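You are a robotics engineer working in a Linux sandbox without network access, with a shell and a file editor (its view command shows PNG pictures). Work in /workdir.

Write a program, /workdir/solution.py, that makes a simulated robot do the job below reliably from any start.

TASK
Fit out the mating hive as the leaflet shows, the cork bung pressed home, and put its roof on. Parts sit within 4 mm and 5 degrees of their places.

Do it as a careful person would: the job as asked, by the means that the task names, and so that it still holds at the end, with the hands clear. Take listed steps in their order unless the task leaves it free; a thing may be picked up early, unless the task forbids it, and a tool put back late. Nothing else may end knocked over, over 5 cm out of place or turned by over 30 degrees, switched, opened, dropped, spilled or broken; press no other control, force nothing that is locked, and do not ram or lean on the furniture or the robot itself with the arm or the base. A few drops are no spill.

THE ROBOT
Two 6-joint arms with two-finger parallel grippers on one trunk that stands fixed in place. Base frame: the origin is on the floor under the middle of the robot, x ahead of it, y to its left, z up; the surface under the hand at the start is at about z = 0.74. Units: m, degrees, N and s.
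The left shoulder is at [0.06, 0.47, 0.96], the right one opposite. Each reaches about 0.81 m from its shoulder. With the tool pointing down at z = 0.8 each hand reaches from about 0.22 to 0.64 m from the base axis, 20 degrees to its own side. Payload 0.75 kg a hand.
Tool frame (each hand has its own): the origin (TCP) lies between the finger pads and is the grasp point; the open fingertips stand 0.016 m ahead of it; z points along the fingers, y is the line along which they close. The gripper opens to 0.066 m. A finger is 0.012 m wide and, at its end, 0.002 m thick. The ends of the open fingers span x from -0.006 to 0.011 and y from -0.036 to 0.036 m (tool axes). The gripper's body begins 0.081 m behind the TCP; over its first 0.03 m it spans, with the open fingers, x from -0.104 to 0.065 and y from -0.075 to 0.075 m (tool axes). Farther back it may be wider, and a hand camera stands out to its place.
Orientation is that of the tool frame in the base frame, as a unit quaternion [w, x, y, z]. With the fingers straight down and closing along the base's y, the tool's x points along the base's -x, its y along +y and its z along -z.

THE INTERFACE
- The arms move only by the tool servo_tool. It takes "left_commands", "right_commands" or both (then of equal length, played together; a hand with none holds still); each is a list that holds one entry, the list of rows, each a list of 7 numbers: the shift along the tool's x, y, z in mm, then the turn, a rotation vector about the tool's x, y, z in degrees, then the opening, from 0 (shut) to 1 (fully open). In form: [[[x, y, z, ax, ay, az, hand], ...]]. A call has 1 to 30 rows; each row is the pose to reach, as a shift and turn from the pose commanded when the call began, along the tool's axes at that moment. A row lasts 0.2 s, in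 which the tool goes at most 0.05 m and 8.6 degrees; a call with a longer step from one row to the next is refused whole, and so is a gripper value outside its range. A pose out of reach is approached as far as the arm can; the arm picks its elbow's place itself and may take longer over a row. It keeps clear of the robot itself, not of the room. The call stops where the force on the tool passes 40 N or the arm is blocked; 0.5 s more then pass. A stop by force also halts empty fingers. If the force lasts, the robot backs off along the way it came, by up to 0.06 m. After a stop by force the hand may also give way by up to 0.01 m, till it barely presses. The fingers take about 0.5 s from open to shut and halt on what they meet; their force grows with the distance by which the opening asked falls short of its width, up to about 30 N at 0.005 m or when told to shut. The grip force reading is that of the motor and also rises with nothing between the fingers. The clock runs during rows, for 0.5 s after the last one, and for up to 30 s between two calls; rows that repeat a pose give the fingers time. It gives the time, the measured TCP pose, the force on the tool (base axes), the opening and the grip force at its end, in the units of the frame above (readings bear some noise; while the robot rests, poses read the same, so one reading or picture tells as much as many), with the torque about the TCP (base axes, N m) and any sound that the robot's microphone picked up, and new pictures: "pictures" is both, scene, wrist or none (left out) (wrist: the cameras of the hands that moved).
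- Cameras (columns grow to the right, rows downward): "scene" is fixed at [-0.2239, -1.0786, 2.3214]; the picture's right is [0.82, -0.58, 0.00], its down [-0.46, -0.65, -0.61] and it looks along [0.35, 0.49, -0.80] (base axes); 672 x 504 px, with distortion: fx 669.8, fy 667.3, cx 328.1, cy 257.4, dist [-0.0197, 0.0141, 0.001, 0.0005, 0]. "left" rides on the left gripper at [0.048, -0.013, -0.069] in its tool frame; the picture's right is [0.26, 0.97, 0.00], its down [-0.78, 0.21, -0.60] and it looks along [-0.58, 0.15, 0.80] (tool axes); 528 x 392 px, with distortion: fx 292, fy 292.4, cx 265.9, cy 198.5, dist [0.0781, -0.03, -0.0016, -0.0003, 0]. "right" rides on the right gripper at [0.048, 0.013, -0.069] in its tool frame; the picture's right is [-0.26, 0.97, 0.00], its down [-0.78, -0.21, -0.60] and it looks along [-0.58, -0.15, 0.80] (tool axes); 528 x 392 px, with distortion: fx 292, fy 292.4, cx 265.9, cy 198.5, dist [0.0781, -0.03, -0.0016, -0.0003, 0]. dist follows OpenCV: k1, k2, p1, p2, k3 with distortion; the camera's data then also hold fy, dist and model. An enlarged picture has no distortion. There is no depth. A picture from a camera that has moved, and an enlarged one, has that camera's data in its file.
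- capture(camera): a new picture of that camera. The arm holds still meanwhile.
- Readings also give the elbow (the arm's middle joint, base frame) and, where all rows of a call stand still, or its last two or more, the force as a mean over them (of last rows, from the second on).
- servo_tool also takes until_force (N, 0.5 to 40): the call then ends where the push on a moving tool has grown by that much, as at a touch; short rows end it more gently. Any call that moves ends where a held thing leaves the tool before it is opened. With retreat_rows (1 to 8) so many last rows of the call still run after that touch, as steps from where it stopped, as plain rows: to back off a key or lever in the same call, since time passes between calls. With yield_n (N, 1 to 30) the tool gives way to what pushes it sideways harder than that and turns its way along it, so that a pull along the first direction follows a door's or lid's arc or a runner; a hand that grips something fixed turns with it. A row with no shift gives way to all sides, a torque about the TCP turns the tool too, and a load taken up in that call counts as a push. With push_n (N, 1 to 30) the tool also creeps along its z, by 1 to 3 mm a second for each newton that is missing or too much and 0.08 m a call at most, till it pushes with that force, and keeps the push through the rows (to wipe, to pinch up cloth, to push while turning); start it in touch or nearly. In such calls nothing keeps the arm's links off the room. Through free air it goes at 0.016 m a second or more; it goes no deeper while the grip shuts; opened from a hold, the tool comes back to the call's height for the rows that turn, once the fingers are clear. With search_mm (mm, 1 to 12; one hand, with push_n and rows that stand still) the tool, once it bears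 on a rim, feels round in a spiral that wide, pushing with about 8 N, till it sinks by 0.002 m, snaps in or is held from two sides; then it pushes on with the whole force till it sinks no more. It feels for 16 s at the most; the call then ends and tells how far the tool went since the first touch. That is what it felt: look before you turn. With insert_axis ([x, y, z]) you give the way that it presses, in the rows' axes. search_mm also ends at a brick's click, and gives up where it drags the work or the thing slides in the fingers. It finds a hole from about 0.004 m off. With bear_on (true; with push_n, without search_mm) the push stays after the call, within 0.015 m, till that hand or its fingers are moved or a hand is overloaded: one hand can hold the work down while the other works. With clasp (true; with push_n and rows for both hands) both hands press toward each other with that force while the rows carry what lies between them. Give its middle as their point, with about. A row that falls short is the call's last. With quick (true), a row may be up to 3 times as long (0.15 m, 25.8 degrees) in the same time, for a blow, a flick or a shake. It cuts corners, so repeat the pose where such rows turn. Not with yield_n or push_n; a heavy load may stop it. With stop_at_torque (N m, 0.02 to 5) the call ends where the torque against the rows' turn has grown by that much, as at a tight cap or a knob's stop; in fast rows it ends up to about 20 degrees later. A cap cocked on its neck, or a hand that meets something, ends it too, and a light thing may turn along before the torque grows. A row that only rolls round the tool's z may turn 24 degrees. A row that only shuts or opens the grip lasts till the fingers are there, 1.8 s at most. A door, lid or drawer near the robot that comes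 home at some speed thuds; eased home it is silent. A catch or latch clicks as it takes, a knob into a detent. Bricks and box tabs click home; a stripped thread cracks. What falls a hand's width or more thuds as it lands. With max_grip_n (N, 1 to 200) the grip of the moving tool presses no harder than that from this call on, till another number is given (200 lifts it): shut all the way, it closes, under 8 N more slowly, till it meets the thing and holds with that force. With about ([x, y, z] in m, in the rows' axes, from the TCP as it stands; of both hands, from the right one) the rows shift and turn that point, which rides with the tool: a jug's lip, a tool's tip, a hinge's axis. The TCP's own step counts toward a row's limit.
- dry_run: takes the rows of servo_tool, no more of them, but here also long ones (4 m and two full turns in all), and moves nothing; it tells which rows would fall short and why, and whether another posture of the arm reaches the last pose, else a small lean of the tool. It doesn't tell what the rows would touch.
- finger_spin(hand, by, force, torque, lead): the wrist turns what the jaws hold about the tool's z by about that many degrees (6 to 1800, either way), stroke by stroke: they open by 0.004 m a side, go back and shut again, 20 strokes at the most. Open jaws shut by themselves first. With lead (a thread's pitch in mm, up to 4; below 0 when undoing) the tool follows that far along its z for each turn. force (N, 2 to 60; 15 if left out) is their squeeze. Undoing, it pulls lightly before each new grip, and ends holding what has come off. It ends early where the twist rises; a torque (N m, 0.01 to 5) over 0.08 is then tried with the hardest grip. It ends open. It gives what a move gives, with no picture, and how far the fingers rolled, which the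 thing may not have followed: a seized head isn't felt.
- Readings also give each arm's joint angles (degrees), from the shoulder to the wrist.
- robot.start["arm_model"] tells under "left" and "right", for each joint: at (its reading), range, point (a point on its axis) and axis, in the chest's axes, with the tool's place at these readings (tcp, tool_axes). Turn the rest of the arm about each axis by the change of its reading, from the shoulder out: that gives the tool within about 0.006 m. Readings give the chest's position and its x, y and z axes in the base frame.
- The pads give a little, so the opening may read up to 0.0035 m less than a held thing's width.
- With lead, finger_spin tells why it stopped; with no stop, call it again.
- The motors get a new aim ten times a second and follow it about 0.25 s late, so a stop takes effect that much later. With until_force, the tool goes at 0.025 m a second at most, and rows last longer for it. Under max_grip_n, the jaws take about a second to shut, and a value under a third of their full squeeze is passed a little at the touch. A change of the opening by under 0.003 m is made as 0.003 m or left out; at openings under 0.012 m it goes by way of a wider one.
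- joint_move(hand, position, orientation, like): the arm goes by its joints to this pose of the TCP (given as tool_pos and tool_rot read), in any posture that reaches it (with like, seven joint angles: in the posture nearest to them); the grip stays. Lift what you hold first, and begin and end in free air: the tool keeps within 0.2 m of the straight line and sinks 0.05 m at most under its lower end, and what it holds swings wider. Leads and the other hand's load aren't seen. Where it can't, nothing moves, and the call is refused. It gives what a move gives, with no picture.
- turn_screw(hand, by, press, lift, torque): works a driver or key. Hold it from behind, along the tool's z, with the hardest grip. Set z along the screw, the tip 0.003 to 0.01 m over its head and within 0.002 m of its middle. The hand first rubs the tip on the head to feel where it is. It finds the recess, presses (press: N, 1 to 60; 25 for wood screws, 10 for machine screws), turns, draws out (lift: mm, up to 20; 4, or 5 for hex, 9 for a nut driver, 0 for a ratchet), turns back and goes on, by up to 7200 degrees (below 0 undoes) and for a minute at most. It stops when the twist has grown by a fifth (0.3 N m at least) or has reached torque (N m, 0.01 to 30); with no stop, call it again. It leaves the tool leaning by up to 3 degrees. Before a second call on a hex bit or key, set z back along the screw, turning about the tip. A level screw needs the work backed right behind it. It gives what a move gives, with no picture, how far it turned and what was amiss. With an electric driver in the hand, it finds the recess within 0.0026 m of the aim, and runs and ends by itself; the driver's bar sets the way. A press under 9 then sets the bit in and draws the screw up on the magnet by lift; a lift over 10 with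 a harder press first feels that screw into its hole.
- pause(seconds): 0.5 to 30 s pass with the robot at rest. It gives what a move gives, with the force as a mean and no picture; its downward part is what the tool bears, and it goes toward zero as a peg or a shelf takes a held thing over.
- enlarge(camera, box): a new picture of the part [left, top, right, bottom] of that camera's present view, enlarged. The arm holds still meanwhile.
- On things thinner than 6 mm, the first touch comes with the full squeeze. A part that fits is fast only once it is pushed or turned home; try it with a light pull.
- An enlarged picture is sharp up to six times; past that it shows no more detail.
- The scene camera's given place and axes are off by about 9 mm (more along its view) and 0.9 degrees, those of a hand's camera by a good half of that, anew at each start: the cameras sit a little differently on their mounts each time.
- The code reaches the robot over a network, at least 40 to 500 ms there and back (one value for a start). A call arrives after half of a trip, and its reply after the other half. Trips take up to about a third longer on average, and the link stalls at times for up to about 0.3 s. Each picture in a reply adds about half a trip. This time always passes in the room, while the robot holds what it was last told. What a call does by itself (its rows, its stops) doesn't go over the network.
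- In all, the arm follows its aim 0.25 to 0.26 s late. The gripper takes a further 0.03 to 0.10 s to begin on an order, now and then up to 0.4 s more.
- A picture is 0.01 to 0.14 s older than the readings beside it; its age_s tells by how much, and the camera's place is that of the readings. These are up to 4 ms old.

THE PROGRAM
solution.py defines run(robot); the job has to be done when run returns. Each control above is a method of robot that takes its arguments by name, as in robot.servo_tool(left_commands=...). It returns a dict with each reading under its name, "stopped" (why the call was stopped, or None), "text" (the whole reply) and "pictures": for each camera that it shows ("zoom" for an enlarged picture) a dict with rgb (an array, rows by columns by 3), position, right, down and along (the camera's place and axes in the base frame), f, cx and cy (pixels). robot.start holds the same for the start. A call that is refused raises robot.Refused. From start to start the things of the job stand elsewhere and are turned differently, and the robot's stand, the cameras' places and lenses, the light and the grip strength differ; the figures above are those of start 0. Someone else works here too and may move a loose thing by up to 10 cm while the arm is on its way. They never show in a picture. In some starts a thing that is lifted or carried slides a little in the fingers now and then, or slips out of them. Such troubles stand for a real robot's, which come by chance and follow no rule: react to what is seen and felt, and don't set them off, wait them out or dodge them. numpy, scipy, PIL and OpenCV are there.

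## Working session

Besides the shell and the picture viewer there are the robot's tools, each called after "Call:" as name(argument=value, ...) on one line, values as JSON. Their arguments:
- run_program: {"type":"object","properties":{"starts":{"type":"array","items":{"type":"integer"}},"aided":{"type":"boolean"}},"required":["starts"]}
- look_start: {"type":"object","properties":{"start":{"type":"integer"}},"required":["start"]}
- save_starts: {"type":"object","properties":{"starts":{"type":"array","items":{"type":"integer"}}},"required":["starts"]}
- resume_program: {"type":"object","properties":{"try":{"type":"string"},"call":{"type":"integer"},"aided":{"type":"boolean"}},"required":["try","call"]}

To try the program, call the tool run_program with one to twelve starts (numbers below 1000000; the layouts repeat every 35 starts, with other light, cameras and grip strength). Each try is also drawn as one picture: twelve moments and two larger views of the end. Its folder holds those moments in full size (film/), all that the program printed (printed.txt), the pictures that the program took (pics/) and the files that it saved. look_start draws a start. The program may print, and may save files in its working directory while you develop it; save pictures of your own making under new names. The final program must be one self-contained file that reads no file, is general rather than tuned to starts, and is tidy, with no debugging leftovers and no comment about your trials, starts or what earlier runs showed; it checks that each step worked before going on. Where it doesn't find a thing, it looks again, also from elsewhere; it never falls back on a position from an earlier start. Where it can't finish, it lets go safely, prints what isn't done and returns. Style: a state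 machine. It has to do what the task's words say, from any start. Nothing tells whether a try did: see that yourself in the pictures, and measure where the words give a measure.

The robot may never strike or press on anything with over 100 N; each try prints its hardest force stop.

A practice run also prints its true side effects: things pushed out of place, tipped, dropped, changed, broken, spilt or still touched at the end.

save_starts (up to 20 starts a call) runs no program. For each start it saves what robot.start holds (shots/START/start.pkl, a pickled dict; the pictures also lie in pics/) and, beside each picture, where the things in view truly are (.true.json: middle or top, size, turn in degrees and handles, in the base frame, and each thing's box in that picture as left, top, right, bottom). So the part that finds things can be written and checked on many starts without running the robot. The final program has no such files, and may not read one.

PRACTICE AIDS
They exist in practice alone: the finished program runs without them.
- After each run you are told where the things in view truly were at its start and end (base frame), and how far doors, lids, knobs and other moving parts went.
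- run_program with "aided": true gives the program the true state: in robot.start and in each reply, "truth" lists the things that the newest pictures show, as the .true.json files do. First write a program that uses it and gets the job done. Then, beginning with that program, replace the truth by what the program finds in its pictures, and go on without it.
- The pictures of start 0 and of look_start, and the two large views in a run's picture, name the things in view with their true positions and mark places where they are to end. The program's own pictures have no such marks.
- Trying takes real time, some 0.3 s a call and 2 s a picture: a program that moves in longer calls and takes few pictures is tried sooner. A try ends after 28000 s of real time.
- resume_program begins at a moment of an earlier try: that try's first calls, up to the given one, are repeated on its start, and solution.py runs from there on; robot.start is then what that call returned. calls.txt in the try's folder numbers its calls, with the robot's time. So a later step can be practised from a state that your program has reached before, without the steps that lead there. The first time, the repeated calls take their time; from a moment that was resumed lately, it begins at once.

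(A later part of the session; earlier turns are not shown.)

```bash
cd /workdir; cat src/g_plan.py src/h_find.py
```

```text
# --------------------------------------------------------------------------------------- planning

Leg = namedtuple('Leg', 'arm grip site')    # an arm takes a thing with a grip and brings it to a site
ROOM, SLACK = 4.5, 2.0                      # between a finger and a thing before it is taken, and once it is let go
MIDAIR = [shift(x, y, BENCH + z) @ turn('z', heading) for x, y, z, heading in zip(*grid((300, 380), (-40, 40), (290, 330), range(0, 360, 20)))]


def on_bench(shape, rest, x, y, heading):
    """The pose of a shape that lies on the bench, turned as in rest, with its middle over x, y."""
    middle = apply(rest, shape.middle)[0]
    return shift(x, y, BENCH) @ turn('z', heading) @ shift(-middle[0], -middle[1], -apply(rest, shape.corners)[:, 2].min()) @ rest


def present_grip(thing):
    """The grip in which a thing is, with some leeway for how it differs from the one that was meant."""
    return Grip(inv(thing.local), thing.holder.grip.width, np.inf, 2.0)


class Planner:
    """Chooses arms and grips, and where a thing has to be put down or handed over on its way."""
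    REGRASP, HANDOVER = 6.0, 5.0

    def __init__(self, cell):
        self.cell = cell

    @staticmethod
    def reach(arm, tools, rise):
        """The strain of a move between each tool pose and that far above it, and the readings on the way."""
        q = arm.solve(shift(z=np.array([0, 0.15, 0.45, 1]) * rise).reshape(4, *[1] * (tools.ndim - 2), 4, 4) @ tools)
        return strain(q).max(0), q

    def postures(self, arm, thing, grips, site, bodies, taking):
        """For each symmetry and grip, the cost of taking the thing from the site, or else of leaving it there."""
        T = site.pose
        cost, q = self.reach(arm, T @ thing.kind.symmetry[:, None] @ np.array([grip.tool for grip in grips]), max(site.rise, HOVER))
        widths, leeway = (np.broadcast_to(values, cost.shape) for values in zip(*[(grip.width, grip.leeway) for grip in grips]))
        for width in np.unique(widths):
            which = np.isfinite(cost) & (widths == width)
            if which.any():
                balls = arm.balls(q[:, which], min(width + 2 * (ROOM if taking else SLACK), OPEN))
                gap = clearance(*balls, bodies + [(thing.shape, T)] * taking, 4.0).min(0)
                cost[which] += np.where(gap + leeway[which] > 0.5, 4 - gap, np.inf)
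        return cost

    def table(self, thing, grips, site, taking=True):
        """The cost at a site for each arm and grip, in one row, at the best symmetry."""
        bodies = self.cell.room + self.cell.bodies(thing)
        return np.concatenate([self.postures(arm, thing, grips, site, bodies, taking).min(0) for arm in self.cell.arms])

    def free_spots(self, thing, reserved=(), rests=None):
        """Sites on the bench with room all round: the nearest to the right arm, and the nearest to both arms."""
        x, y = grid(np.arange(330, 620, 20), np.arange(-740, 440, 20))
        left, right = (np.hypot(x - arm.shoulder[0, 3], y - arm.shoulder[1, 3]) for arm in self.cell.arms)
        bodies, sites = self.cell.room[2:] + self.cell.bodies(thing) + list(reserved), []
        headings = (0,) if len(thing.kind.symmetry) > 2 else range(0, 360 // len(thing.kind.symmetry), 30)
        for rest in rests or thing.kind.rests:
            for heading in headings:
                T = on_bench(thing.shape, rest, x, y, heading)
                probes = apply(T, thing.shape.probes[::1 + len(thing.shape.probes) // 60])
                gap = clearance(probes, 0.0, bodies, 45.0)
                gap[probes[..., 0].min(1) < 295] = 0
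                for cost in (np.abs(right - 380), np.maximum(right, left - 60)):
                    best = np.where(gap > 14, cost - 3 * gap, np.inf).argmin()
                    if gap[best] > 14:
                        sites.append(Site(None, T[best], ()))
        return sites

    def berths(self, thing):
        """Free sites in the stand and in the block."""
        sites = [Site(getattr(self.cell, base), local, gates) for base, local, gates in thing.kind.berths]
        return [site for site in sites if site.base.known and
                clearance(apply(site.pose, thing.shape.probes), 0.0, self.cell.bodies(thing, site.base)) > 5]

    def handovers(self, thing, grips, giver, givable):
        """For each grip of the giver and of the taker, the cost of the best handover, and the thing's pose in it."""
        tools, turned = np.array([grip.tool for grip in grips]), thing.kind.symmetry[:, None] @ np.array([grip.tool for grip in grips])
        cost, where = np.full((len(grips),) * 2, np.inf), np.zeros((len(grips),) * 2, int)
        if np.ptp((tools @ PINCH)[:, :3, 3], axis=0).max() < 10:
            return cost, where
        poses, taker = np.array(MIDAIR)[:, None] @ shift(z=-thing.shape.high[2]), giver.other
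        giving, taking = self.reach(giver, poses @ tools, HOVER)[0], self.reach(taker, poses[:, None] @ turned, HOVER)[0]
        centres, radii = map(np.array, zip(*[taker.hand_balls(grip.width + 2 * ROOM) for grip in grips]))
        centres = apply(shift(z=[-HOVER, -12, 0, 12, HOVER])[:, None, None] @ turned, centres)
        for k in np.flatnonzero(givable & np.isfinite(giving).any(0)):
            gap = clearance(centres, radii[0], giver.hand_bodies(tools[k], grips[k].width + 2 * ROOM), 20.0).min(0)
            total = (giving[:, k, None, None] + taking + np.where(gap > 7, (20 - gap) / 5, np.inf)).min(1)
            cost[k], where[k] = total.min(0), total.argmin(0)
        return cost, where

    def ways(self, thing, rounds):
        """The grips, and for each arm and grip the least cost of getting the thing into it, with the legs that do so.

        Each round allows the thing to be put down twice and handed over once."""
        arms, grips = self.cell.arms, list(thing.kind.grips)
        if thing.holder:
            grips.append(present_grip(thing))
        count, own = len(grips), np.tile([grip.cost for grip in grips], 2)
        if thing.holder:
            cost = np.where(np.arange(2 * count) == (arms.index(thing.holder) + 1) * count - 1, 0, np.inf)
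        else:
            cost = self.table(thing, grips, thing.whereabouts) + own
        legs = [[Leg(arms[k // count], grips[k % count], None)] for k in range(2 * count)]

        def offer(k, price, source, site):
            if price < cost[k]:
                cost[k] = price
                legs[k] = legs[source][:-1] + [legs[source][-1]._replace(site=site), Leg(arms[k // count], grips[k % count], None)]

        sites = [(site, self.table(thing, grips, site)) for site in self.berths(thing) + self.free_spots(thing)] if rounds else []
        for _ in range(rounds):
            for site, there in 2 * sites:
                source = (cost + there).argmin()
                for k, price in enumerate(cost[source] + there[source] + self.REGRASP + there + own):
                    offer(k, price, source, site)
            for first, giver in zip((0, count), arms):
                passing, where = self.handovers(thing, grips, giver, np.isfinite(cost[first:first + count]))
                passing += cost[first:first + count, None] + own[:count] + self.HANDOVER
                for k, source in enumerate(passing.argmin(0)):
                    site = Site(None, MIDAIR[where[source, k]] @ shift(z=-thing.shape.high[2]), None)
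                    offer(count - first + k, passing[source, k], first + source, site)
        return grips, cost, legs

    def plan(self, thing, goals):
        """The cost and the legs of the best way to bring the thing to one of these sites."""
        best = np.inf, None
        for rounds, enough in enumerate((self.HANDOVER + 2, np.inf, np.inf)):
            grips, cost, legs = self.ways(thing, rounds)
            for goal in goals:
                total = cost + self.table(thing, grips, goal, taking=False)
                k = total.argmin()
                if total[k] < best[0]:
                    best = total[k], legs[k][:-1] + [legs[k][-1]._replace(site=goal)]
            if best[0] < enough:
                break
        return best


class Stager:
    """Decides whether the box stands where the remaining steps can be done, and else where to drag it."""
    HOPELESS, WORTH = 80.0, 22.0

    def __init__(self, cell, planner):
        self.cell, self.planner = cell, planner

    def effort(self, place, ignored=(), limit=np.inf):
        """Roughly what the remaining steps cost with the box at this place, and with these things out of its way."""
        cell, total = self.cell, 0.0
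        fitted, saved = list(cell.fitted), [(thing.site, thing.parent, thing.local) for thing in cell.things]
        cell.box.local = place
        for thing in ignored:
            thing.site = None
        while len(cell.fitted) < len(STEPS) and total < limit:
            thing, site = cell.task()
            taking = np.tile([grip.cost for grip in thing.kind.grips], 2)
            if thing not in ignored:
                taking = taking + self.planner.table(thing, thing.kind.grips, thing.whereabouts)
            leaving = self.planner.table(thing, thing.kind.grips, site, taking=False)
            indirect = taking.min() + leaving.min() + Planner.REGRASP * (1 + 2 / max(np.isfinite(leaving).sum(), 1))
            if np.isfinite(indirect) and cell.fitted == fitted and thing not in ignored:
                indirect = self.planner.plan(thing, [site])[0]
            total += min((taking + leaving).min(), indirect, self.HOPELESS)
            thing.site, thing.parent, thing.local = site, site.base, site.local
            cell.fitted.append(thing)
        cell.fitted[:] = fitted
        for thing, state in zip(cell.things, saved):
            thing.site, thing.parent, thing.local = state
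        return total

    def track(self, places):
        """The box's poses on its straight ways to these places."""
        here = self.cell.box.pose
        return here + np.linspace(0.15, 1, 8)[:, None, None] * (places - here)[..., None, :, :]

    def drag(self, place):
        """The cost and the legs of dragging the box to a place. A pull in line with its middle keeps it from turning."""
        box, grips, site = self.cell.box, self.cell.box.kind.grips, Site(None, place, ())
        way = (inv(box.pose) @ place)[:2, 3]
        points = np.array([(grip.tool @ PINCH)[:2, 3] for grip in grips])
        along, across = np.array([way, way[::-1] * (1, -1)]) @ points.T / norm(way)
        own = np.array([grip.cost for grip in grips]) + np.abs(across) / 20 + 3 * (along < 0)
        bodies = self.cell.room + self.cell.bodies(box, *self.cell.fitted)
        there = np.concatenate([self.planner.postures(arm, box, grips, site, bodies, False)[0] for arm in self.cell.arms])
        cost = np.tile(own, 2) + self.planner.table(box, grips, box.whereabouts) + there
        arm, k = divmod(cost.argmin(), len(grips))
        return cost.min(), [Leg(self.cell.arms[arm], grips[k], site)] if np.isfinite(cost.min()) else None

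    def better_place(self):
        """A place that is worth dragging the box to, with the small parts that lie in the way; or None."""
        cell, box = self.cell, self.cell.box
        best = self.effort(box.pose) - self.WORTH, None
        if best[0] < self.WORTH:
            return None
        x, y = grid(np.arange(340, 620, 20), np.arange(-480, 120, 20))
        places = shift(x, y, BENCH) @ pose(rotation=box.pose[:3, :3])
        outline = apply(self.track(places), box.shape.probes[box.shape.probes[:, 2] < 14]).reshape(len(places), -1, 3)
        right, left = np.hypot(x - 60, y + 470), np.hypot(x - 60, y - 470)
        price = np.abs(right - 440) / 25 + left / 100 + norm(places[:, :2, 3] - box.pose[:2, 3], axis=1) / 100
        price[(outline[..., 0].min(1) < 285) | (norm(places[:, :2, 3] - box.pose[:2, 3], axis=1) < 40)] = np.inf
        loose = [thing for thing in cell.things if thing.known and not thing.bases and thing is not box]
        gaps = np.array([clearance(outline, 0.0, [(thing.shape, thing.pose)], 30.0) for thing in loose])
        for thing, gap in zip(loose, gaps):
            now = clearance(apply(box.pose, box.shape.probes), 0.0, [(thing.shape, thing.pose)], 30.0)
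            gap[gap > now - 1] = 30
            small = thing.shape.radius < 70 and thing.kind.grips
            movable = small and np.isfinite(self.planner.table(thing, thing.kind.grips, thing.whereabouts).min())
            price += np.where(gap > 12, (30 - gap) / 18, Planner.REGRASP if movable else np.inf)
        for tried in range(40):
            k = price.argmin()
            if np.isfinite(price[k]) and (tried < 8 or best[0] > self.HOPELESS - self.WORTH):
                blockers = [thing for thing, gap in zip(loose, gaps) if gap[k] <= 12]
                cost = self.drag(places[k])[0] / 2 + Planner.REGRASP * len(blockers)
                if cost < best[0]:
                    best = min(best, (cost + self.effort(places[k], blockers, best[0] - cost), (places[k], blockers)), key=lambda b: b[0])
                price[np.hypot(x - x[k], y - y[k]) < 45] = np.inf
        return best[1]


# ---------------------------------------------------------------------------------------- finding

class Chart:
    """A picture redrawn as seen from straight above, for any height over the bench."""
    RIM = 45

    def __init__(self, view, camera, screens, area, step):
        self.view, self.step, self.levels, self.wood = view, step, {}, view.wood()
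        self.x, self.y = np.meshgrid(*(np.arange(low - self.RIM * step, high + self.RIM * step, step) for low, high in area))
        self.back, free = inv(camera), np.ones(view.rgb.shape[:2], np.uint8)
        for shape, M in screens:
            for corners, _ in shape.solids:
                points = apply(M, corners)
                if points[:, 2].max() > 20:
                    cv2.fillConvexPoly(free, cv2.convexHull(np.clip(view.pixels(points), -9000, 9000).astype(np.int32)), 0)
        self.free = cv2.erode(free, np.ones((5, 5), np.uint8), borderValue=0).astype(np.float32)
        self.rgb = cv2.GaussianBlur(view.rgb.astype(np.float32), (0, 0), 0.35 * step * view.focal / (camera[2, 3] - BENCH))

    def moved(self, camera):
        """What takes a pose in the chart to where it is, now that the camera is believed to be here."""
        return camera @ self.back

    def layer(self, height, key):
        """For one height: where the view is free, the edginess in a direction (0 to 7), or the likeness to a paint."""
        if height not in self.levels:
            uv = self.view.pixels(apply(self.back, np.dstack([self.x, self.y, np.full(self.x.shape, BENCH + height)])))
            flat, free = View(View.read(self.rgb, uv)), View.read(self.free, uv)
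            flat.faint = 0.02
            self.levels[height] = {'free': free, 'tint': flat.tones - self.wood, **{k: free * b for k, b in enumerate(flat.bins())}}
        level = self.levels[height]
        if key not in level:
            level[key] = level['free'] * likeness(level['tint'], key)
        return level[key]

    def mean(self, points, keys):
        """The mean of these layers at the points, for every shift of the points over the chart."""
        rows, columns = np.array(self.x.shape) - 2 * self.RIM
        total, free = np.zeros((2, rows, columns), np.float32)
        heights = np.round((points[:, 2] - BENCH) / (4 * self.step)) * 4 * self.step
        for (u, v), height, key in zip(np.round(points[:, :2] / self.step).astype(int) + self.RIM, heights, keys):
            total += self.layer(height, key)[v:v + rows, u:u + columns]
            free += self.layer(height, 'free')[v:v + rows, u:u + columns]
        return total / np.maximum(free, 0.7 * len(points))

    def candidates(self, shape, rest, span):
        """The merits and poses of the likeliest places of a shape that lies on the bench at a heading within the span."""
        T = on_bench(shape, rest, 0, 0, 0)
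        eyes = apply(inv(T), [(0, 0, 9000), (3000, 0, 9000), (-3000, 0, 9000), (0, 3000, 9000), (0, -3000, 9000)])
        index = shape.showing(eyes[0])
        outside = (shape.points + shape.n1 + shape.n2)[index]
        covered = np.any([shape.hides(outside, eye) for eye in eyes[1:]], 0)
        index = index[~covered & (np.abs(shape.tangents[index] @ T[2, :3]) < 0.75)]
        run, spots = np.cumsum(shape.lengths[index]), shape.spots()
        index = index[np.searchsorted(run, np.linspace(0, run[-1], 60, endpoint=False))]
        headings, merits = np.arange(0, span, np.degrees(3 * self.step / shape.radius)), []
        for heading in headings:
            T = on_bench(shape, rest, 0, 0, heading)
            tangents = shape.tangents[index] @ T[:3, :3].T
            directions = np.round(np.arctan2(tangents[:, 0], -tangents[:, 1]) * 8 / np.pi).astype(int) % 8
            merits.append(self.mean(apply(T, shape.points[index]), directions)
                          + 0.3 * sum(self.mean(apply(T, points), [paint] * len(points)) for paint, points in spots.items()))
        best, facing = np.max(merits, 0), np.argmax(merits, 0)
        x, y = (a[self.RIM:-self.RIM, self.RIM:-self.RIM] for a in (self.x, self.y))
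        return [(best.flat[k], on_bench(shape, rest, x.flat[k], y.flat[k], headings[facing.flat[k]])) for k in peaks(best, 6)]


class Finder:
    """Finds things whose places are not known, in pictures from above."""
    BENCH_AREA = (240, 800), (-850, 680)
    STATIONS = (-620, 400, 130, -370, -120)
    ROUNDS = (520, 440, 0, 0), (400, 340, 25, 0.02), (620, 380, -25, 0.05)     # x, distance, heading, lenience
    SURE = {'box': 0.53, 'stand': 0.53, 'roof': 0.6, 'crown board': 0.58, 'block': 0.58, 'slide': 0.58, 'cork': 0.46}

    def __init__(self, cell, eyes):
        self.cell, self.eyes, self.latest = cell, eyes, None

    def missing(self):
        """The things that are not known and stand in nothing else, the largest first."""
        return sorted((thing for thing in self.cell.things if not (thing.site or thing.holder)), key=lambda thing: -thing.shape.radius)

    def assembly(self, thing):
        """The shape of a thing together with what rests in it."""
        inside = [part for part in self.cell.things if part.parent is thing]
        solids = [(apply(part.local, corners), paint) for part in inside for corners, paint in part.shape.solids]
        return Shape(thing.shape.solids + solids, thing.shape.marks, 4) if inside else thing.shape

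    def try_at(self, name, view, shape, T, size):
        """The match of a shape near a pose, if it is well in view and of the right colour; and first its merit."""
        M, screens = inv(self.eyes.cameras[name].pose) @ T, self.eyes.screens(name)
        covariance = spread_in(inv(T) @ shift(*apply(T, shape.middle)[0]), size * np.array([1, 1, 1.5]), size * np.array([0.8, 0.8, 1]))
        match = view.match(shape, M, covariance, screens)
        if match:
            share = len(view.samples(shape, match.pose, screens)) / len(shape.showing(inv(match.pose)[:3, 3]))
            colours = [view.painted(apply(match.pose, points), paint) for paint, points in shape.spots().items()]
            if share > (0.55 if shape.radius > 100 else 0.75) and max(colours) > 0.1:
                return match.score + 0.2 * sum(colours), match
        return 0, None

    def spot(self, name, chart, thing, lenience):
        """Search a chart for a thing, and enlarge the best candidate. Tell whether the thing is there."""
        shape, camera, needed = self.assembly(thing), self.eyes.cameras[name], self.SURE.get(thing.name, 0.5) - lenience
        candidates = []
        for rest in thing.kind.rests + thing.kind.falls:
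            folds = len(thing.kind.symmetry) if abs(rest[2, 2]) > 0.99 else 1
            candidates += chart.candidates(shape, rest, 360 / folds if folds < 3 else 1)
        tries = [chart.moved(camera.pose) @ T for merit, T in sorted(candidates, key=lambda c: -c[0]) if merit > 0.33]
        tries = [T for T in tries if clearance(apply(T, shape.middle), 0.0, self.cell.bodies()) > 3][:4]
        if thing.shape.radius > 70 and len(thing.kind.symmetry) == 1:
            tries += [T @ turn('z', 180) for T in tries[:2]]
        _, match = max((self.try_at(name, chart.view, shape, T, chart.step + 1) for T in tries), key=lambda t: t[0], default=(0, None))
        if match and match.score > needed - 0.08:
            view = self.eyes.shoot(name, apply(match.pose, shape.corners), 15)
            _, match = self.try_at(name, view, shape, camera.pose @ match.pose, 1.5)
            if match and match.score > needed:
                thing.rest(Site(None, settled(thing, camera.pose @ match.pose), ()), 60)
                self.eyes.accept(name, thing, shape, match)
                return True
        return False

    def scan(self, name, x, y, reach, lenience):
        """Take a picture; follow the big things in it, and search this part of it for the missing ones."""
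        view, charts, absent = self.eyes.shoot(name), {}, set()
        for thing in self.cell.things:
            if thing.site and not thing.site.base and thing.shape.radius > 60:
                self.eyes.follow(name, view, thing)
        area = [np.clip((middle - reach, middle + reach), *limits) for middle, limits in zip((x, y), self.BENCH_AREA)]
        for thing in self.missing():
            step = 4.0 if thing.shape.radius > 100 else 1.8
            if step not in charts:
                charts[step] = Chart(view, self.eyes.cameras[name].pose, self.eyes.screens(name), area, step)
            if thing.name not in absent and not self.spot(name, charts[step], thing, lenience):
                absent.add(thing.name)
        self.cell.bound_room()

    def look_down(self, x, y, distance, heading, lenience):
        arm = self.cell.arms[int(y < 0)]
        arm = arm.other if arm.held else arm
        self.eyes.overlook(arm, np.array([x, y, BENCH]), distance, heading)
        self.latest = arm.side
        if not arm.calibrated:
            self.eyes.calibrate(arm)
        self.scan(arm.side, x, y, 0.7 * distance, lenience)

    def search(self, near=None):
        """Look for the missing things, first near this point, then all over the bench and from other sides."""
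        views = [(x, y, *rest) for x, *rest in self.ROUNDS for y in self.STATIONS]
        if near is not None:
            views[:0] = [(*near[:2], *rest) for _, *rest in self.ROUNDS[:2]]
        for view in views:
            if self.missing():
                with suppress(Stuck):
                    self.look_down(*view)

    def survey(self):
        """Find everything. The excluder and the frames hang in the stand, and are told apart by their bars."""
        stand, hanging = self.cell.stand, [thing for thing in self.cell.parts if thing.name in ('excluder', 'frame')]
        sites = [Site(stand, shift(x, 0, BAR_TOP), STAND_GATES) for x in STAND_SLOTS]
        for thing, site in zip(hanging, sites):
            thing.rest(site, 0.8)
        self.search()
        if stand.known:
            stand.forget()
            self.search(stand.pose[:3, 3])
        if stand.known:
            back, bar = inv(self.eyes.cameras[self.latest].pose), np.c_[np.zeros(9), np.arange(-40, 41, 10), np.zeros(9)]
            view = self.eyes.shoot(self.latest)
            sites.sort(key=lambda site: -view.painted(apply(back @ site.pose, bar), 'red'))
            for thing, site in zip(hanging, sites):
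                thing.rest(site, 0.8)


def settled(thing, T):
    """The pose nearest to T in which the thing lies on the bench."""
    up = min((rest[2, :3] for rest in thing.kind.rests + thing.kind.falls), key=lambda up: norm(up - T[2, :3]))
    if abs(up[2]) < 0.99:
        up = T[2, :3]
    axis = np.cross(T[:3, :3] @ up, UP)
    rotation = pose(rotation=Rotation.from_rotvec(axis).as_matrix() @ T[:3, :3])
    return on_bench(thing.shape, rotation, *apply(T, thing.shape.middle)[0, :2], 0)
```

```bash
cd /workdir; cat src/j_job.py; cat dev/hooks.py
```

```text
# -------------------------------------------------------------------------------------------- job

class Lost(Exception):
    """A thing is not where it was believed to be."""


class Job:
    """The state machine. Each state is a method that returns the next state."""
    TROUBLES, LEGS = 25, 12         # how many are borne in all, and for one step
    NUDGES = (0, 0), (0, 0), (1, 0), (-1, 0), (0, 1), (0, -1), (0, 0)

    def __init__(self, robot):
        self.cell = Cell(robot)
        self.eyes, self.planner = Eyes(self.cell), Planner(self.cell)
        self.finder, self.stager = Finder(self.cell, self.eyes), Stager(self.cell, self.planner)
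        self.thing = self.goals = self.legs = self.site = self.trouble = self.failure = None
        self.haunts, self.troubles, self.attempts = [], 0, 0

    def run(self):
        state = self.survey
        while state:
            try:
                state = state()
            except (Lost, Stuck, Stopped, self.cell.robot.Refused) as trouble:
                self.trouble, self.troubles = trouble, self.troubles + 1
                state = self.recover if self.troubles < self.TROUBLES + 5 else self.report

    # -- deciding

    def survey(self):
        self.finder.survey()
        return self.choose

    def choose(self):
        """Take up the next step, or first get the box to where the steps can be done."""
        cell = self.cell
        if self.failure or len(cell.fitted) == len(STEPS):
            return self.finish
        missing = [thing.name for thing in self.finder.missing() if thing is not cell.block]
        if missing:
            return self.give_up('not found: ' + ', '.join(missing))
        self.thing, site = cell.task()
        self.goals, self.haunts = [site], []
        better = self.stager.better_place()
        if better:
            place, blockers = better
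            if not blockers:
                self.thing, self.goals = cell.box, [Site(None, place, ())]
            elif len(cell.fitted) > 2 or not self.planner.plan(self.thing, self.goals)[1]:
                track = [(cell.box.shape, T) for T in self.stager.track(place)]
                self.thing, self.goals = blockers[0], self.planner.free_spots(blockers[0], track)
        return self.plan

    def plan(self):
        thing = self.thing
        self.legs = (self.stager.drag(self.goals[0].pose) if thing is self.cell.box else self.planner.plan(thing, self.goals))[1]
        if thing.holder:
            return self.carry if self.legs else self.shelve
        return self.reach if self.legs else self.give_up(f'no way to move the {thing.name}')

    def shelve(self):
        """Put what is in the hand down somewhere; if it can't be set down properly, then just as it is held."""
        thing, planner = self.thing, self.planner
        self.goals = planner.berths(thing) + planner.free_spots(thing)
        self.legs = planner.plan(thing, self.goals)[1]
        if not self.legs:
            self.goals = planner.free_spots(thing, rests=[pose(rotation=thing.pose[:3, :3])])
            self.legs = planner.plan(thing, self.goals)[1]
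        return self.carry if self.legs else self.report

    # -- taking

    def reach(self):
        thing, (arm, grip, _) = self.thing, self.legs[0]
        bodies = self.cell.room + self.cell.bodies(thing) + (arm.other.bodies() if thing.holder else [])
        cost = self.planner.postures(arm, thing, [grip], thing.whereabouts, bodies, True)[:, 0]
        arm.grip = grip._replace(tool=thing.kind.symmetry[cost.argmin()] @ grip.tool)
        expected = thing.pose @ arm.grip.tool
        self.cell.travel(arm, shift(z=HOVER) @ expected)
        if not self.eyes.look(arm.side, thing, *thing.bases[::-1]) or thing.bases and thing.bases[-1].missed:
            raise Lost(thing)
        distance, angle = apart(expected, thing.pose @ arm.grip.tool)
        return self.grasp if distance < 12 and angle < 8 or thing.holder else self.plan

    def grasp(self):
        thing, arm = self.thing, self.legs[0].arm
        self.attempts += 1
        if self.attempts > self.LEGS and not self.failure:
            return self.give_up(f'the {thing.name} does not get to its place')
        opening = self.cell.widest_opening(arm, thing.pose @ arm.grip.tool, arm.grip.width)
        arm.glide(shift(z=22) @ thing.pose @ arm.grip.tool, jaws=opening)
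        if self.eyes.look(arm.side, thing) is False:
            raise Lost(thing)
        T = thing.pose @ arm.grip.tool
        arm.settle(shift(z=22) @ T, 1.5)
        arm.glide(T, 8)
        arm.settle(T, 0.9, 4)
        arm.set_jaws(0)
        if not arm.has(arm.grip):
            arm.set_jaws(opening)
            raise Lost(thing)
        return self.drag if thing is self.cell.box else self.lift

    def lift(self):
        thing, arm = self.thing, self.legs[0].arm
        giver, origin, T = thing.holder, thing.whereabouts, arm.tool.pose
        thing.hold(arm, arm.grip)
        arm.held = thing
        if giver:
            giver.held = None
            giver.set_jaws(giver.grip.width + 2 * ROOM)
            giver.glide(shift(z=HOVER) @ giver.tool.pose)
        else:
            self.haunts = [origin]
            arm.glide(shift(z=12) @ T, 6, free=False)
            arm.glide(shift(z=max(origin.rise, HOVER)) @ T)
        self.check_hold(arm)
        distance, angle = apart(inv(thing.local) @ PINCH, arm.grip.tool @ PINCH)
        return self.carry if distance < 4 and angle < 5 else self.plan

    def check_hold(self, arm):
        if not arm.has(arm.grip) or self.eyes.look(arm.side, arm.held) is False:
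            raise Lost(arm.held)

    def drag(self):
        arm, grip, self.site = self.legs[0]
        self.thing.hold(arm, arm.grip)
        arm.held = self.thing
        arm.glide(self.tool_at(0), 10, free=False)
        self.site = Site(None, settled(self.thing, self.thing.pose), ())
        return self.release

    # -- bringing

    def tool_at(self, height, nudge=(0, 0)):
        """The tool's pose with the held thing this high over its site. Over its rails, the slide keeps off the wall."""
        aside = -5 * (self.thing.name == 'slide' and self.site.base is self.cell.box and height > self.site.gates[-1] + 5)
        return shift(z=height) @ self.site.pose @ shift(*nudge) @ shift(y=aside) @ inv(self.thing.local)

    def carry(self):
        thing, (arm, _, site) = self.thing, self.legs[0]
        if site.gates is None:
            self.cell.travel(arm, site.pose @ inv(thing.local))
            thing.loosen(thing.play(1))
            self.check_hold(arm)
            self.legs.pop(0)
            return self.reach
        bodies = self.cell.room + self.cell.bodies(thing)
        cost = self.planner.postures(arm, thing, [present_grip(thing)], site, bodies, False)[:, 0]
        if np.isinf(cost.min()):
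            raise Stuck(f'the {thing.name} cannot be put down as it is held')
        self.site = site._replace(local=site.local @ thing.kind.symmetry[cost.argmin()])
        self.cell.travel(arm, self.tool_at(site.rise + 5))
        thing.loosen(thing.play(1))
        self.haunts = [self.site] + self.haunts[-1:]
        if site.gates:
            poses = [shift(z=gate + 3) @ self.site.pose for gate in site.gates]
            _, T = self.eyes.vantage(arm.other, thing, poses, arm.bodies(arm.solve(self.tool_at(0))))
            if T is not None:
                self.cell.travel(arm.other, T)
        return self.insert

    def watch(self, arm):
        """Look at the held thing and its site from both hands."""
        bases, seen, missed = self.site.bases[::-1], [], []
        for side in (arm.other.side, arm.side):
            seen.append(self.eyes.look(side, self.thing, *bases))
            missed.append(bases and bases[0].missed)
        if not arm.has(arm.grip) or not any(seen):
            raise Lost(self.thing)
        if all(missed):
            raise Lost(bases[0])

    def align(self, arm, height, nudge):
        for _ in range(4):
            arm.settle(self.tool_at(height, nudge), 1.5, 2)
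            self.watch(arm)
            error = arm.miss(self.tool_at(height, nudge))
            arm.settle(self.tool_at(height, nudge))
            if error < 2.5:
                return

    def height(self):
        return height_over(self.thing, self.site)

    def lower(self, arm, height, nudge=(0, 0)):
        """Go down to this height in stages, unless the thing is held up on the way."""
        start = self.height()
        for stage in np.linspace(start, height, 2 + int(max(start - height, 0) / 32))[1:]:
            arm.glide(self.tool_at(stage, nudge), 6, free=False)
            if self.height() > max(stage, 0) + 5:
                return

    def enter(self, arm, gate, below, nudge):
        """Try to take the thing through a gate and on down to the height below. Its own weight does the last bit."""
        self.align(arm, gate + 3.5, nudge)
        self.lower(arm, max(gate - 7, -1.5), nudge)
        if self.thing.name == 'cork' and self.height() < gate - 0.5:
            any(arm.push(force) for force in (12, 20, 30))
        self.thing.loosen(self.thing.play(1))
        self.watch(arm)
        if self.height() > gate - 2.5:
            return False
        if below < gate - 9:
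            self.lower(arm, below)
        return self.height() < (1.8 if self.thing.name == 'cork' else max(below + 5, 10))

    def insert(self):
        arm, gates = self.thing.holder, self.site.gates
        if not gates:
            self.watch(arm)
            arm.glide(self.tool_at(6))
            arm.settle(self.tool_at(6), 1.5, 3)
            self.lower(arm, -1.5)
        for gate, below in zip(gates, [gate + 6 for gate in gates[1:]] + [-1.5]):
            if not any(self.enter(arm, gate, below, nudge) for nudge in self.NUDGES):
                raise Stuck(f'the {self.thing.name} does not go in')
        return self.release

    def release(self):
        thing, arm = self.thing, self.thing.holder
        arm.set_jaws(arm.grip.width + 2 * SLACK + 1)
        arm.held = None
        thing.rest(self.site, 4 if thing is self.cell.box else 1.5)
        T = arm.tool.pose
        arm.glide(shift(z=15) @ T, 6, free=False)
        arm.glide(shift(z=HOVER) @ T)
        arm.set_jaws(OPEN)
        return self.verify

    def verify(self):
        """See where the thing has come to rest, and count the step as done if that is its place."""
        thing, arm, site = self.thing, self.legs[0].arm, self.site
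        seen = [self.eyes.look(side, thing, *site.bases[::-1]) for side in (arm.side, arm.other.side)[:1 + bool(site.gates)]]
        if not any(seen):
            raise Lost(thing)
        if len(self.legs) > 1:
            return self.plan
        if thing in self.cell.parts and not self.failure and self.cell.task()[0] is thing and site.base is self.cell.task()[1].base:
            if not seated(thing, site):
                return self.plan
            self.cell.fitted.append(thing)
            self.attempts = 0
        return self.choose

    # -- troubles

    def recover(self):
        """Draw the hands back from whatever they were doing, and go on from what is known."""
        for arm in self.cell.arms:
            thing = arm.held
            if thing is self.cell.box:
                arm.set_jaws(arm.grip.width + 2 * ROOM)
                arm.held = None
                thing.rest(Site(None, settled(thing, thing.pose), ()), 4)
            elif thing and not arm.has(arm.grip):
                arm.held = None
                thing.forget()
            if arm.tool.pose[2, 3] < BENCH + 200:
                with suppress(Stopped):
                    arm.glide(shift(z=HOVER) @ arm.tool.pose, 8, free=False)
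        if self.troubles > self.TROUBLES and not self.failure:
            return self.give_up('too many troubles')
        if isinstance(self.trouble, Lost) or not self.thing.known:
            return self.seek
        return self.plan if self.thing.holder else self.choose

    def seek(self):
        """Find a lost thing: in the hand, where it last stood or was to go, or anywhere on the bench."""
        thing = self.trouble.args[0] if isinstance(self.trouble, Lost) else self.thing
        near = thing.pose[:3, 3]
        if thing.holder:
            thing.loosen(thing.play(6))
            self.eyes.inspect(thing)
            return self.plan
        for site in [thing.site] if thing.site else self.haunts:
            thing.rest(site, 3)
            if self.eyes.inspect(thing) and not (thing.bases and thing.bases[-1].missed):
                return self.plan if self.thing.holder else self.choose
        root = (thing.bases or [thing])[-1]
        (thing if root is not thing and self.eyes.inspect(root) else root).forget()
        self.finder.search(near)
        return self.plan if self.thing.holder and not self.finder.missing() else self.choose

    def give_up(self, reason):
        self.failure = self.failure or reason
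        return self.shelve if self.thing and self.thing.holder else self.finish

    def finish(self):
        for arm in self.cell.arms:
            self.cell.park(arm)
        return self.report

    def report(self):
        left = [step[0] for step in STEPS[len(self.cell.fitted):]]
        print(f'Not done: {", ".join(left)} ({self.failure or self.trouble}).' if left else 'The hive is fitted out and roofed.')


def height_over(thing, site):
    """How far the corner of a thing that rides highest is over its place at the site."""
    return (apply(thing.pose, thing.shape.corners) - apply(site.pose, thing.shape.corners))[:, 2].max()


def seated(thing, site):
    """Whether a thing sits well within the task's bounds, with no corner riding up on anything."""
    distance, angle = apart(site.pose @ shift(*thing.shape.middle), thing.pose @ shift(*thing.shape.middle))
    return distance < 3.3 and angle < 4 and height_over(thing, site) < 3


def run(robot):
    Job(robot).run()
# ======== development hooks (not part of the final program)
import pickle, time, traceback
np.set_printoptions(precision=1, suppress=True, linewidth=200)
LOG, PICS, TRUTH, DEV = [], [], {}, {}
def log(*a):
    LOG.append('%4d %6.1f ' % (DEV.get('calls', 0), DEV.get('time', 0)) + ' '.join(str(x) for x in a))
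def deg6(t): return np.r_[t[:3], np.degrees(t[3:])]
class Spy:
    def __init__(self, robot):
        self._r, self.start, self.Refused = robot, robot.start, robot.Refused
        self.note(robot.start)
    def note(self, r):
        if r.get('truth'):
            DEV['truth'] = r['truth']; DEV.setdefault('history', []).append((DEV.get('calls', 0), r['truth']))
            names = {t['name'] for t in r['truth']}
            for n in names: TRUTH[n] = [t for t in r['truth'] if t['name'] == n] + [t for t in TRUTH.get(n, [])[sum(t['name'] == n for t in r['truth']):]]
        DEV['time'] = r.get('time_s', DEV.get('time', 0)); DEV['reply'] = r
        if 'left_tool_pos' in r: DEV['move'] = r
    def __getattr__(self, name):
        def call(**k):
            DEV['calls'] = DEV.get('calls', 0) + 1
            r = getattr(self._r, name)(**k); self.note(r)
            if r.get('stopped'): log('STOPPED', name, r['stopped'])
            for line in str(r.get('text', '')).splitlines():
                if any(w in line.lower() for w in ('sound', 'heard', 'short', 'slid', 'left the')): log('TEXT', line[:200])
            return r
        return call
def truth_error(thing):
    c = [true_pose(t) for t in DEV.get('truth', []) if NAMES.get(t['name']) == thing.name]
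    if not c: return ''
    m = lambda T: apply(T, CENTRE[thing.name])[0]
    T = min(c, key=lambda T: norm(m(T) - m(thing.pose)))
    t = [t for t in DEV['truth'] if NAMES.get(t['name']) == thing.name and np.allclose(true_pose(t), T)][0]
    return 'vs truth %s tilt %s/%.0f' % (m(thing.pose) - m(T), t['tilt'], np.degrees(np.arccos(np.clip(thing.pose[2, 2], -1, 1))))
def overlay(view, items, label):
    if not PICS or PICS[-1]['view'] is not view:
        if PICS: PICS[-1]['view'] = None
        PICS.append(dict(view=view, jpg=cv2.imencode('.jpg', np.ascontiguousarray(view.rgb[..., ::-1]).astype(np.uint8), [1, 93])[1], focal=view.focal, centre=view.centre, dots=[], label=[], call=DEV.get('calls'), fits=[]))
    PICS[-1]['dots'] += items; PICS[-1]['label'].append(label)
_follow, _match = Eyes.follow, View.match
def match(self, shape, M, covariance, bodies):
    m = _match(self, shape, M, covariance, bodies); DEV.setdefault('scores', []).append('%.2f/%.0f' % (m.score, surprise(M, m.pose, covariance)) if m else '-'); DEV['match'] = m
    return m
def follow(self, name, view, thing):
    cam = self.cameras[name]; before = thing.seen_from(cam)[0]; doubt = thing.doubt(cam); DEV['scores'] = []
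    r = _follow(self, name, view, thing); M = thing.seen_from(cam)[0]
    index = view.samples(thing.shape, M, self.screens(name, thing))
    overlay(view, [(view.pixels(apply(M, thing.shape.points[index])).astype(np.float16), r)], '%s %s' % (thing.name, DEV['scores']))
    PICS[-1]['fits'].append(dict(name=thing.name, before=before, after=M, doubt=doubt, camera=name, C=cam.pose, result=r, others=[(t.name, t.pose) for t in self.cell.things if t.known and t is not thing], arms=[(a.q, a.opening, a.tool.pose) for a in self.cell.arms]))
    log('  pic', len(PICS) - 1, name, thing.name, r, *DEV['scores'], 'len %.0f' % thing.shape.lengths[index].sum(), 'moved', deg6(log6(inv(before) @ M)), truth_error(thing))
    return r
Eyes.follow, View.match = follow, match
def traced(cls, name, text=None):
    f = getattr(cls, name)
    def g(self, *a, **k):
        t = time.process_time(); r = f(self, *a, **k)
        if text: log(text(self, r, *a), '(%.1fs)' % (time.process_time() - t) if time.process_time() - t > 2 else '')
        return r
    g.__name__ = name; setattr(cls, name, g)
def lean(g): return np.degrees(np.arccos(-g.tool[2, 2]))
def show(legs):
    f = lambda l: '%s%d>%s' % (l.arm.side[0].upper(), round(lean(l.grip)), 'air' if l.site.gates is None else l.site.base.name if l.site.base else '(%d,%d)' % tuple(l.site.local[:2, 3]))
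    return ' '.join(map(f, legs)) if legs else 'NONE'
traced(Planner, 'plan', lambda s, r, thing, goals: 'PLAN %s %.1f %s' % (thing.name, r[0], show(r[1])))
traced(Arm, 'settle', lambda s, r, T, *a: '    settle %s miss %.1f' % (s.side, s.miss(T)))
traced(Arm, 'swing', lambda s, r, p, *a: '    swing %s off %s' % (s.side, s.q - p[-1]))
traced(Arm, 'set_jaws', lambda s, r, o, *a: '    jaws %s %.0f -> %.1f force %s' % (s.side, o, s.opening, DEV['move'][s.side + '_finger_force']))
traced(Eyes, 'calibrate', lambda s, r, arm: 'calibrate %s %s %s %s' % (arm.side, arm.calibrated, DEV['scores'][-3:], deg6(log6(inv(arm.mount) @ arm.camera.local))))
traced(Job, 'lower', lambda s, r, arm, h, *a: '  lower %.1f height %.1f at %s' % (h, s.height(), deg6(log6(inv(s.site.pose) @ s.thing.pose))))
traced(Job, 'enter', lambda s, r, arm, g, *a: '  gate %.1f %s height %.1f at %s' % (g, r, s.height(), deg6(log6(inv(s.site.pose) @ s.thing.pose))))
traced(Job, 'check_hold', lambda s, r, arm: '  in hand %s' % deg6(log6(inv(PINCH) @ arm.held.local @ arm.grip.tool @ PINCH)))
traced(Stager, 'better_place', lambda s, r: 'STAGE %s' % ((r[0][:2, 3], [t.name for t in r[1]]) if r else None,))
traced(Arm, 'push', lambda s, r, f: '  push %s at %s force %s' % (f, deg6(log6(inv(DEV['job'].site.pose) @ DEV['job'].thing.pose)), DEV['move'][s.side + '_wrist_force']) )
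def true_off(thing, site):
    if not site.base: return ''
    root = site.bases[-1]; rel = inv(root.pose) @ site.pose
    R = [true_pose(t) for t in TRUTH.get({v: k for k, v in NAMES.items()}[root.name], [])]
    c = [t for t in DEV.get('truth', []) if NAMES.get(t['name']) == thing.name]
    if not R or not c: return ''
    R = min((R[0] @ h for h in HALF_TURN), key=lambda R: apart(R, root.pose)[1]); want = apply(R @ rel, CENTRE[thing.name])[0]
    t = min(c, key=lambda t: norm(np.array(t['centre']) * 1000 - want)); W = R @ rel
    return 'TRUE %s tilt %s yaw %.0f' % ((np.array(t['centre']) * 1000 - want) @ R[:3, :3], t['tilt'], (t['yaw'] - np.degrees(np.arctan2(W[1, 0], W[0, 0])) + 90) % 180 - 90)
traced(Job, 'verify', lambda s, r: 'RELEASED %s off %s %s' % (s.thing.name, deg6(log6(inv(s.site.pose) @ s.thing.pose)), true_off(s.thing, s.site)))
Thing.__repr__ = lambda s: s.name
_try_at, _spot = Finder.try_at, Finder.spot
def try_at(self, name, view, shape, T, size):
    r = _try_at(self, name, view, shape, T, size)
    if r[1] and (size < 2 or r[1].score > 0.45):
        ok = r[1].score > self.SURE.get(DEV['sought'].name, 0.5)
        overlay(view, [(view.pixels(apply(r[1].pose, shape.points[view.samples(shape, r[1].pose, self.eyes.screens(name))])).astype(np.float16), ok)], '%s %.2f' % (DEV['sought'].name[:5], r[1].score))
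        if size < 2: log('  pic', len(PICS) - 1, name, 'try', DEV['sought'].name, '%.2f %.2f' % (r[0], r[1].score), apply(self.eyes.cameras[name].pose @ r[1].pose, shape.middle)[0])
    return r
def spot(self, name, chart, thing, lenience):
    DEV['sought'] = thing; r = _spot(self, name, chart, thing, lenience)
    if r: log('FOUND', thing.name, thing.pose[:3, 3], truth_error(thing))
    return r
Finder.try_at, Finder.spot = try_at, spot
traced(Finder, 'look_down', lambda s, r, *a: 'look_down %s missing %s' % (np.array(a), s.missing()))
def stated(name):
    f = getattr(Job, name)
    def g(self, *a):
        log('==', name, self.thing.name if self.thing else '', *a, repr(self.trouble)[:150] if name == 'recover' else ''); return f(self, *a)
    setattr(Job, name, g)
for _n in ('reach', 'grasp', 'drag', 'carry', 'insert', 'shelve', 'release', 'recover', 'seek', 'give_up', 'finish'): stated(_n)
def run(robot):
    job = None
    try:
        job = Job(Spy(robot)); DEV['job'] = job
        DEV.get('main', Job.run)(job)
    except BaseException:
        log(traceback.format_exc()); print(traceback.format_exc()[-300:])
    finally:
        for p in PICS: p['view'] = None
        open('log.txt', 'w').write('\n'.join(LOG)); pickle.dump(dict(pics=PICS, data=DEV.get('data'), history=DEV.get('history')), open('log.pkl', 'wb'))
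        print('fitted', len(job.cell.fitted) if job else None, 'troubles', job.troubles if job else None, 'calls', DEV.get('calls'), 'cpu %.0f' % time.process_time())
```

```bash
cd /workdir; cat sm.py | head -50; cat lg.sh ll.sh; ls dev; cat dev/fake.py; cat dev/offline.py; cat dev/aided.py
```

```text
#!/usr/bin/env python3
"""sm.py 015 [starts] : compact summary of each start's log"""
import sys,glob,re,numpy as np
for d in sorted(glob.glob('/workdir/runs/%s_start*'%sys.argv[1]),key=lambda d:int(d.split('start')[-1])):
    n=d.split('start')[-1]
    if len(sys.argv)>2 and n not in sys.argv[2:]: continue
    out=[];fails=0
    for l in open(d+'/log.txt'):
        c=l[:4].strip()
        if ' gate ' in l and 'False' in l: fails+=1
        m=re.search(r'RELEASED (\S+).*? off \[(.*?)\](?: TRUE \[(.*?)\] tilt (\S+) yaw (\S+))?',l)
        if m:
            o=np.array(m[2].split(),float); s=m[1][:4]+('*%d'%fails if fails else ''); fails=0
            t=np.array(m[3].split(),float) if m[3] else None
            if np.linalg.norm(o[:3])>2.5 or np.linalg.norm(o[3:])>2.5 or t is not None and np.linalg.norm(t)>2.5: s+='@%s(%.1f,%.0fd|%s)'%(c,np.linalg.norm(o[:3]),np.linalg.norm(o[3:]),'%.1f'%np.linalg.norm(t) if t is not None else '')
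            out.append(s)
        m=re.search(r'== (recover|give_up|shelve) (.*)',l)
        if m: out.append('<%s %s%s>'%(c,m[1][0].upper()+' '+m[2][:60].strip(),'*%d'%fails if fails else '')); fails=0
        if 'Traceback' in l: out.append('CRASH')
        if 'STOPPED' in l or 'TEXT' in l and 'snap' not in l: out.append('[%s %s]'%(c,l[12:70].strip()))
    res=[]
    for o in out:
        k=re.sub(r'\d+','',o)
        if res and res[-1][0]==k and (o[0]=='<' or res[-1][2]>2): res[-1][2]+=1
        elif res and res[-1][0]==k: res[-1][1]+=' '+o; res[-1][2]+=1
        else: res.append([k,o,1])
    print(n+':',' '.join(r[1]+(' x%d'%r[2] if r[2]>3 or r[2]>1 and r[1][0]=='<' else '') for r in res))
#!/bin/bash
# lg.sh RUN [from to] : key events
grep -v "^ *[0-9]* *[0-9.]*   \(  settle\|  swing\|  jaws\|pic\)" runs/$1/log.txt | grep -v "STAGE None\|== reach\|== grasp\|== carry\|== release" | awk -v a=${2:-0} -v b=${3:-99999} '$1>=a && $1<=b' | uniq | cut -c1-${W:-170}
#!/bin/bash
awk -v a=$2 -v b=$3 '$1>=a && $1<=b' runs/$1/log.txt | cut -c1-${W:-170}
aided.py
bench.py
bench2.py
c1.py
c10.py
c11.py
c12.py
c13.py
c14.py
c2.py
c3.py
c4.py
c5.py
c6.py
c7.py
c8.py
c9.py
e1.py
e2.py
e3.py
e4.py
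e5.py
ed.py
fake.py
fit008.pkl
geo.py
hive.py
hooks.py
k1.py
k2.py
kin.py
kin2.py
layouts.pkl
lib0.py
mklay.py
offline.py
plot.py
study1.py
study2.py
study3.py
study4.py
study5.py
study6.py
study7.py
study8.py
t_cal.py
t_cal2.py
t_cal3.py
t_cal4.py
t_find.py
t_find2.py
t_find3.py
t_fingers.py
t_read.py
t_read2.py
t_read3.py
t_read4.py
t_tones.py
t_vent.py
truth.py
util.py
vis.py
x_collect.py
from util import *
import types
LAY=pickle.load(open('/workdir/dev/layouts.pkl','rb'))
def populate(cell,truth):
    for t in sorted(truth,key=lambda t:t['name']!='frame stand'):
        n=NAMES[t['name']]; T=true_pose(t)
        free=[x for x in cell.things if x.name==n and not x.known]
        if not free or any(x.name==n and x.known and norm(x.pose[:3,3]-T[:3,3])<15 for x in cell.things): continue
        if n in('frame','excluder') and cell.stand.known: free[0].rest(Site(cell.stand,inv(cell.stand.pose)@T,(111,13)),1)
        else: free[0].rest(Site(None,T,()),1)
    cell.bound_room()
def make(s):
    robot=types.SimpleNamespace(start=pickle.load(open(f'/workdir/shots/{s}/start.pkl','rb')))
    cell=Cell(robot); truth=list(LAY[s]); names=[t['name'] for t in truth]
    if 'frame stand' not in names: truth.append(dict(name='frame stand',centre=[.5,.22,.802],yaw=-90,tilt=0))
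    populate(cell,truth)
    for k,x in enumerate([t for t in cell.things if t.name in('frame','excluder')]):
        if not x.known:
            for sl in STAND_SLOTS[::1 if x.name=='frame' else -1]:
                if all(norm(y.local[:3,3]-(sl,0,BAR_TOP))>15 for y in cell.things if y.parent is cell.stand): x.rest(Site(cell.stand,shift(sl,0,BAR_TOP),(111,13)),1); break
    for x in cell.things:
        if not x.known:
            for X,Y in [(370,-470),(400,-420),(350,-560),(410,-560),(330,-400),(330,-640),(330,-250),(330,-120),(450,-350),(330,-480),(340,-540),(420,-640),(400,-760)]:
                T=shift(X,Y,BENCH)@turn('z',-90)
                if clearance(apply(T,x.shape.probes),0.,cell.bodies())>12: x.rest(Site(None,T,()),1); break
    return cell
def lean(g): return np.degrees(np.arccos(-g.tool[2,2]))
def show(legs):
    if not legs: return 'NONE'
    f=lambda l:'%s%d>%s'%(l.arm.side[0].upper(),round(lean(l.grip)),'air' if l.site.gates is None else l.site.base.name if l.site.base else '(%d,%d)'%tuple(l.site.local[:2,3]))
    return ' '.join(map(f,legs))
"""offline.py START : run solution.py's logic on a perfect kinematic stand-in (looks always succeed)"""
import sys,pickle,types,os; sys.path[:0]=['/workdir']
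import solution as S, numpy as np
from solution import *
LAY=pickle.load(open('/workdir/dev/layouts.pkl','rb'))
class Fake:
    class Refused(Exception): pass
    def __init__(s,n):
        s.start=pickle.load(open(f'/workdir/shots/{n}/start.pkl','rb')); s.start['truth']=LAY[n]; s.r={k:v for k,v in s.start.items() if k!='truth'}; s.r['stopped']=None; s.r['text']=''
    def capture(s,camera): return dict(pictures=s.start['pictures'])
    def servo_tool(s,**k):
        job=DEV['job']
        for arm in job.cell.arms:
            rows=k.get(arm.side+'_commands')
            if not rows: continue
            R=np.array(rows[0]); assert len(R)<=30
            P=[EYE4]+[exp6(np.r_[r[:3],np.radians(r[3:6])]) for r in R]
            for a,b in zip(P,P[1:]): assert apart(a,b)[0]<50 and apart(a,b)[1]<8.6,apart(a,b)
            q=arm.q.copy(); C=joint_frames(arm.aim)[-1]
            for p in P[1:]:
                aim=joint_angles(C@p); m,h=arm.play(q)
                for _ in range(3): q=np.clip(q,aim-m-h,aim-m+h); m,h=arm.play(q)
            T=arm.shoulder@joint_frames(q)[-1]; x,y,z,w=Rotation.from_matrix(T[:3,:3]).as_quat()
            s.r[arm.side+'_tool_pos']=T[:3,3]/1000; s.r[arm.side+'_tool_rot']=[w,x,y,z]
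            s.r[arm.side+'_opening']=R[-1,6]*.066 if R[-1,6]>0 else (arm.grip.width-1)/1000
            s.r['time_s']+=len(R)*.2+.5
        return dict(s.r)
Eyes.look=lambda *a:True; Arm.push=lambda *a:None; Eyes.calibrate=lambda *a:True
os.makedirs('/tmp/off',exist_ok=True); os.chdir('/tmp/off')
for n in sys.argv[1:]:
    LOG.clear(); TRUTH.clear(); DEV['calls']=0; S.run(Fake(int(n))); os.rename('log.txt',f'log{n}.txt'); print(n,DEV['time'])
def cheat_survey(self):
    cell = self.cell
    for arm in cell.arms: cell.park(arm)
    for n in ('scene', 'left', 'right'): cell.robot.capture(camera=n)
    truth = [t for l in TRUTH.values() for t in l if t['name'] in NAMES]
    for t in sorted(truth, key=lambda t: t['name'] != 'frame stand'):
        n = NAMES[t['name']]; T = true_pose(t)
        free = [x for x in cell.things if x.name == n and not x.known]
        if not free: continue
        if n in ('frame', 'excluder'):
            x = (inv(cell.stand.pose) @ T)[0, 3]
            free[0].rest(Site(cell.stand, shift(min(STAND_SLOTS, key=lambda s: abs(s - x)), 0, BAR_TOP), STAND_GATES), 0.8)
        else:
            T[2, 3] = BENCH if T[2, 2] > 0.99 else T[2, 3]
            free[0].rest(Site(None, T, ()), 2)
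    log('unknown', [t.name for t in cell.things if not t.known])
    cell.bound_room()
    for n in ('left', 'right', 'scene'):
        for t in (cell.box, cell.parts[-1], cell.parts[0], cell.parts[8]):
            if t.known: self.eyes.look(n, t)
Finder.survey = cheat_survey
```

```bash
cd /workdir; ./sm.py 015 70 73 74 80 | cut -c1-260
```

```text
70: feed*1 floa floa@184(3.3,0d|2.9) excl fram*1 fram fram slid@462(2.6,2d|1.4) <567 R slide Stuck('the slide does not go in')*7> slid crow <637 G cork no way to move the cork>
73: <32 R feeder Lost(feeder)> feed*1 floa@123(2.6,0d|2.7) floa@165(2.5,0d|2.0) excl fram fram*2 fram slid crow crow*1 cork <626 R cage Stuck('no free way for the right arm')> x25 <627 G cage too many troubles>
74: <53 G feeder no way to move the feeder>
80: cork box feed floa floa excl fram fram fram slid@409(1.1,4d|1.6) slid <482 R slide Lost(slide)> slid crow cork cage@646(1.8,1d|3.0) cage roof@739(3.5,0d|6.7) roof@830(3.2,0d|6.4)
```

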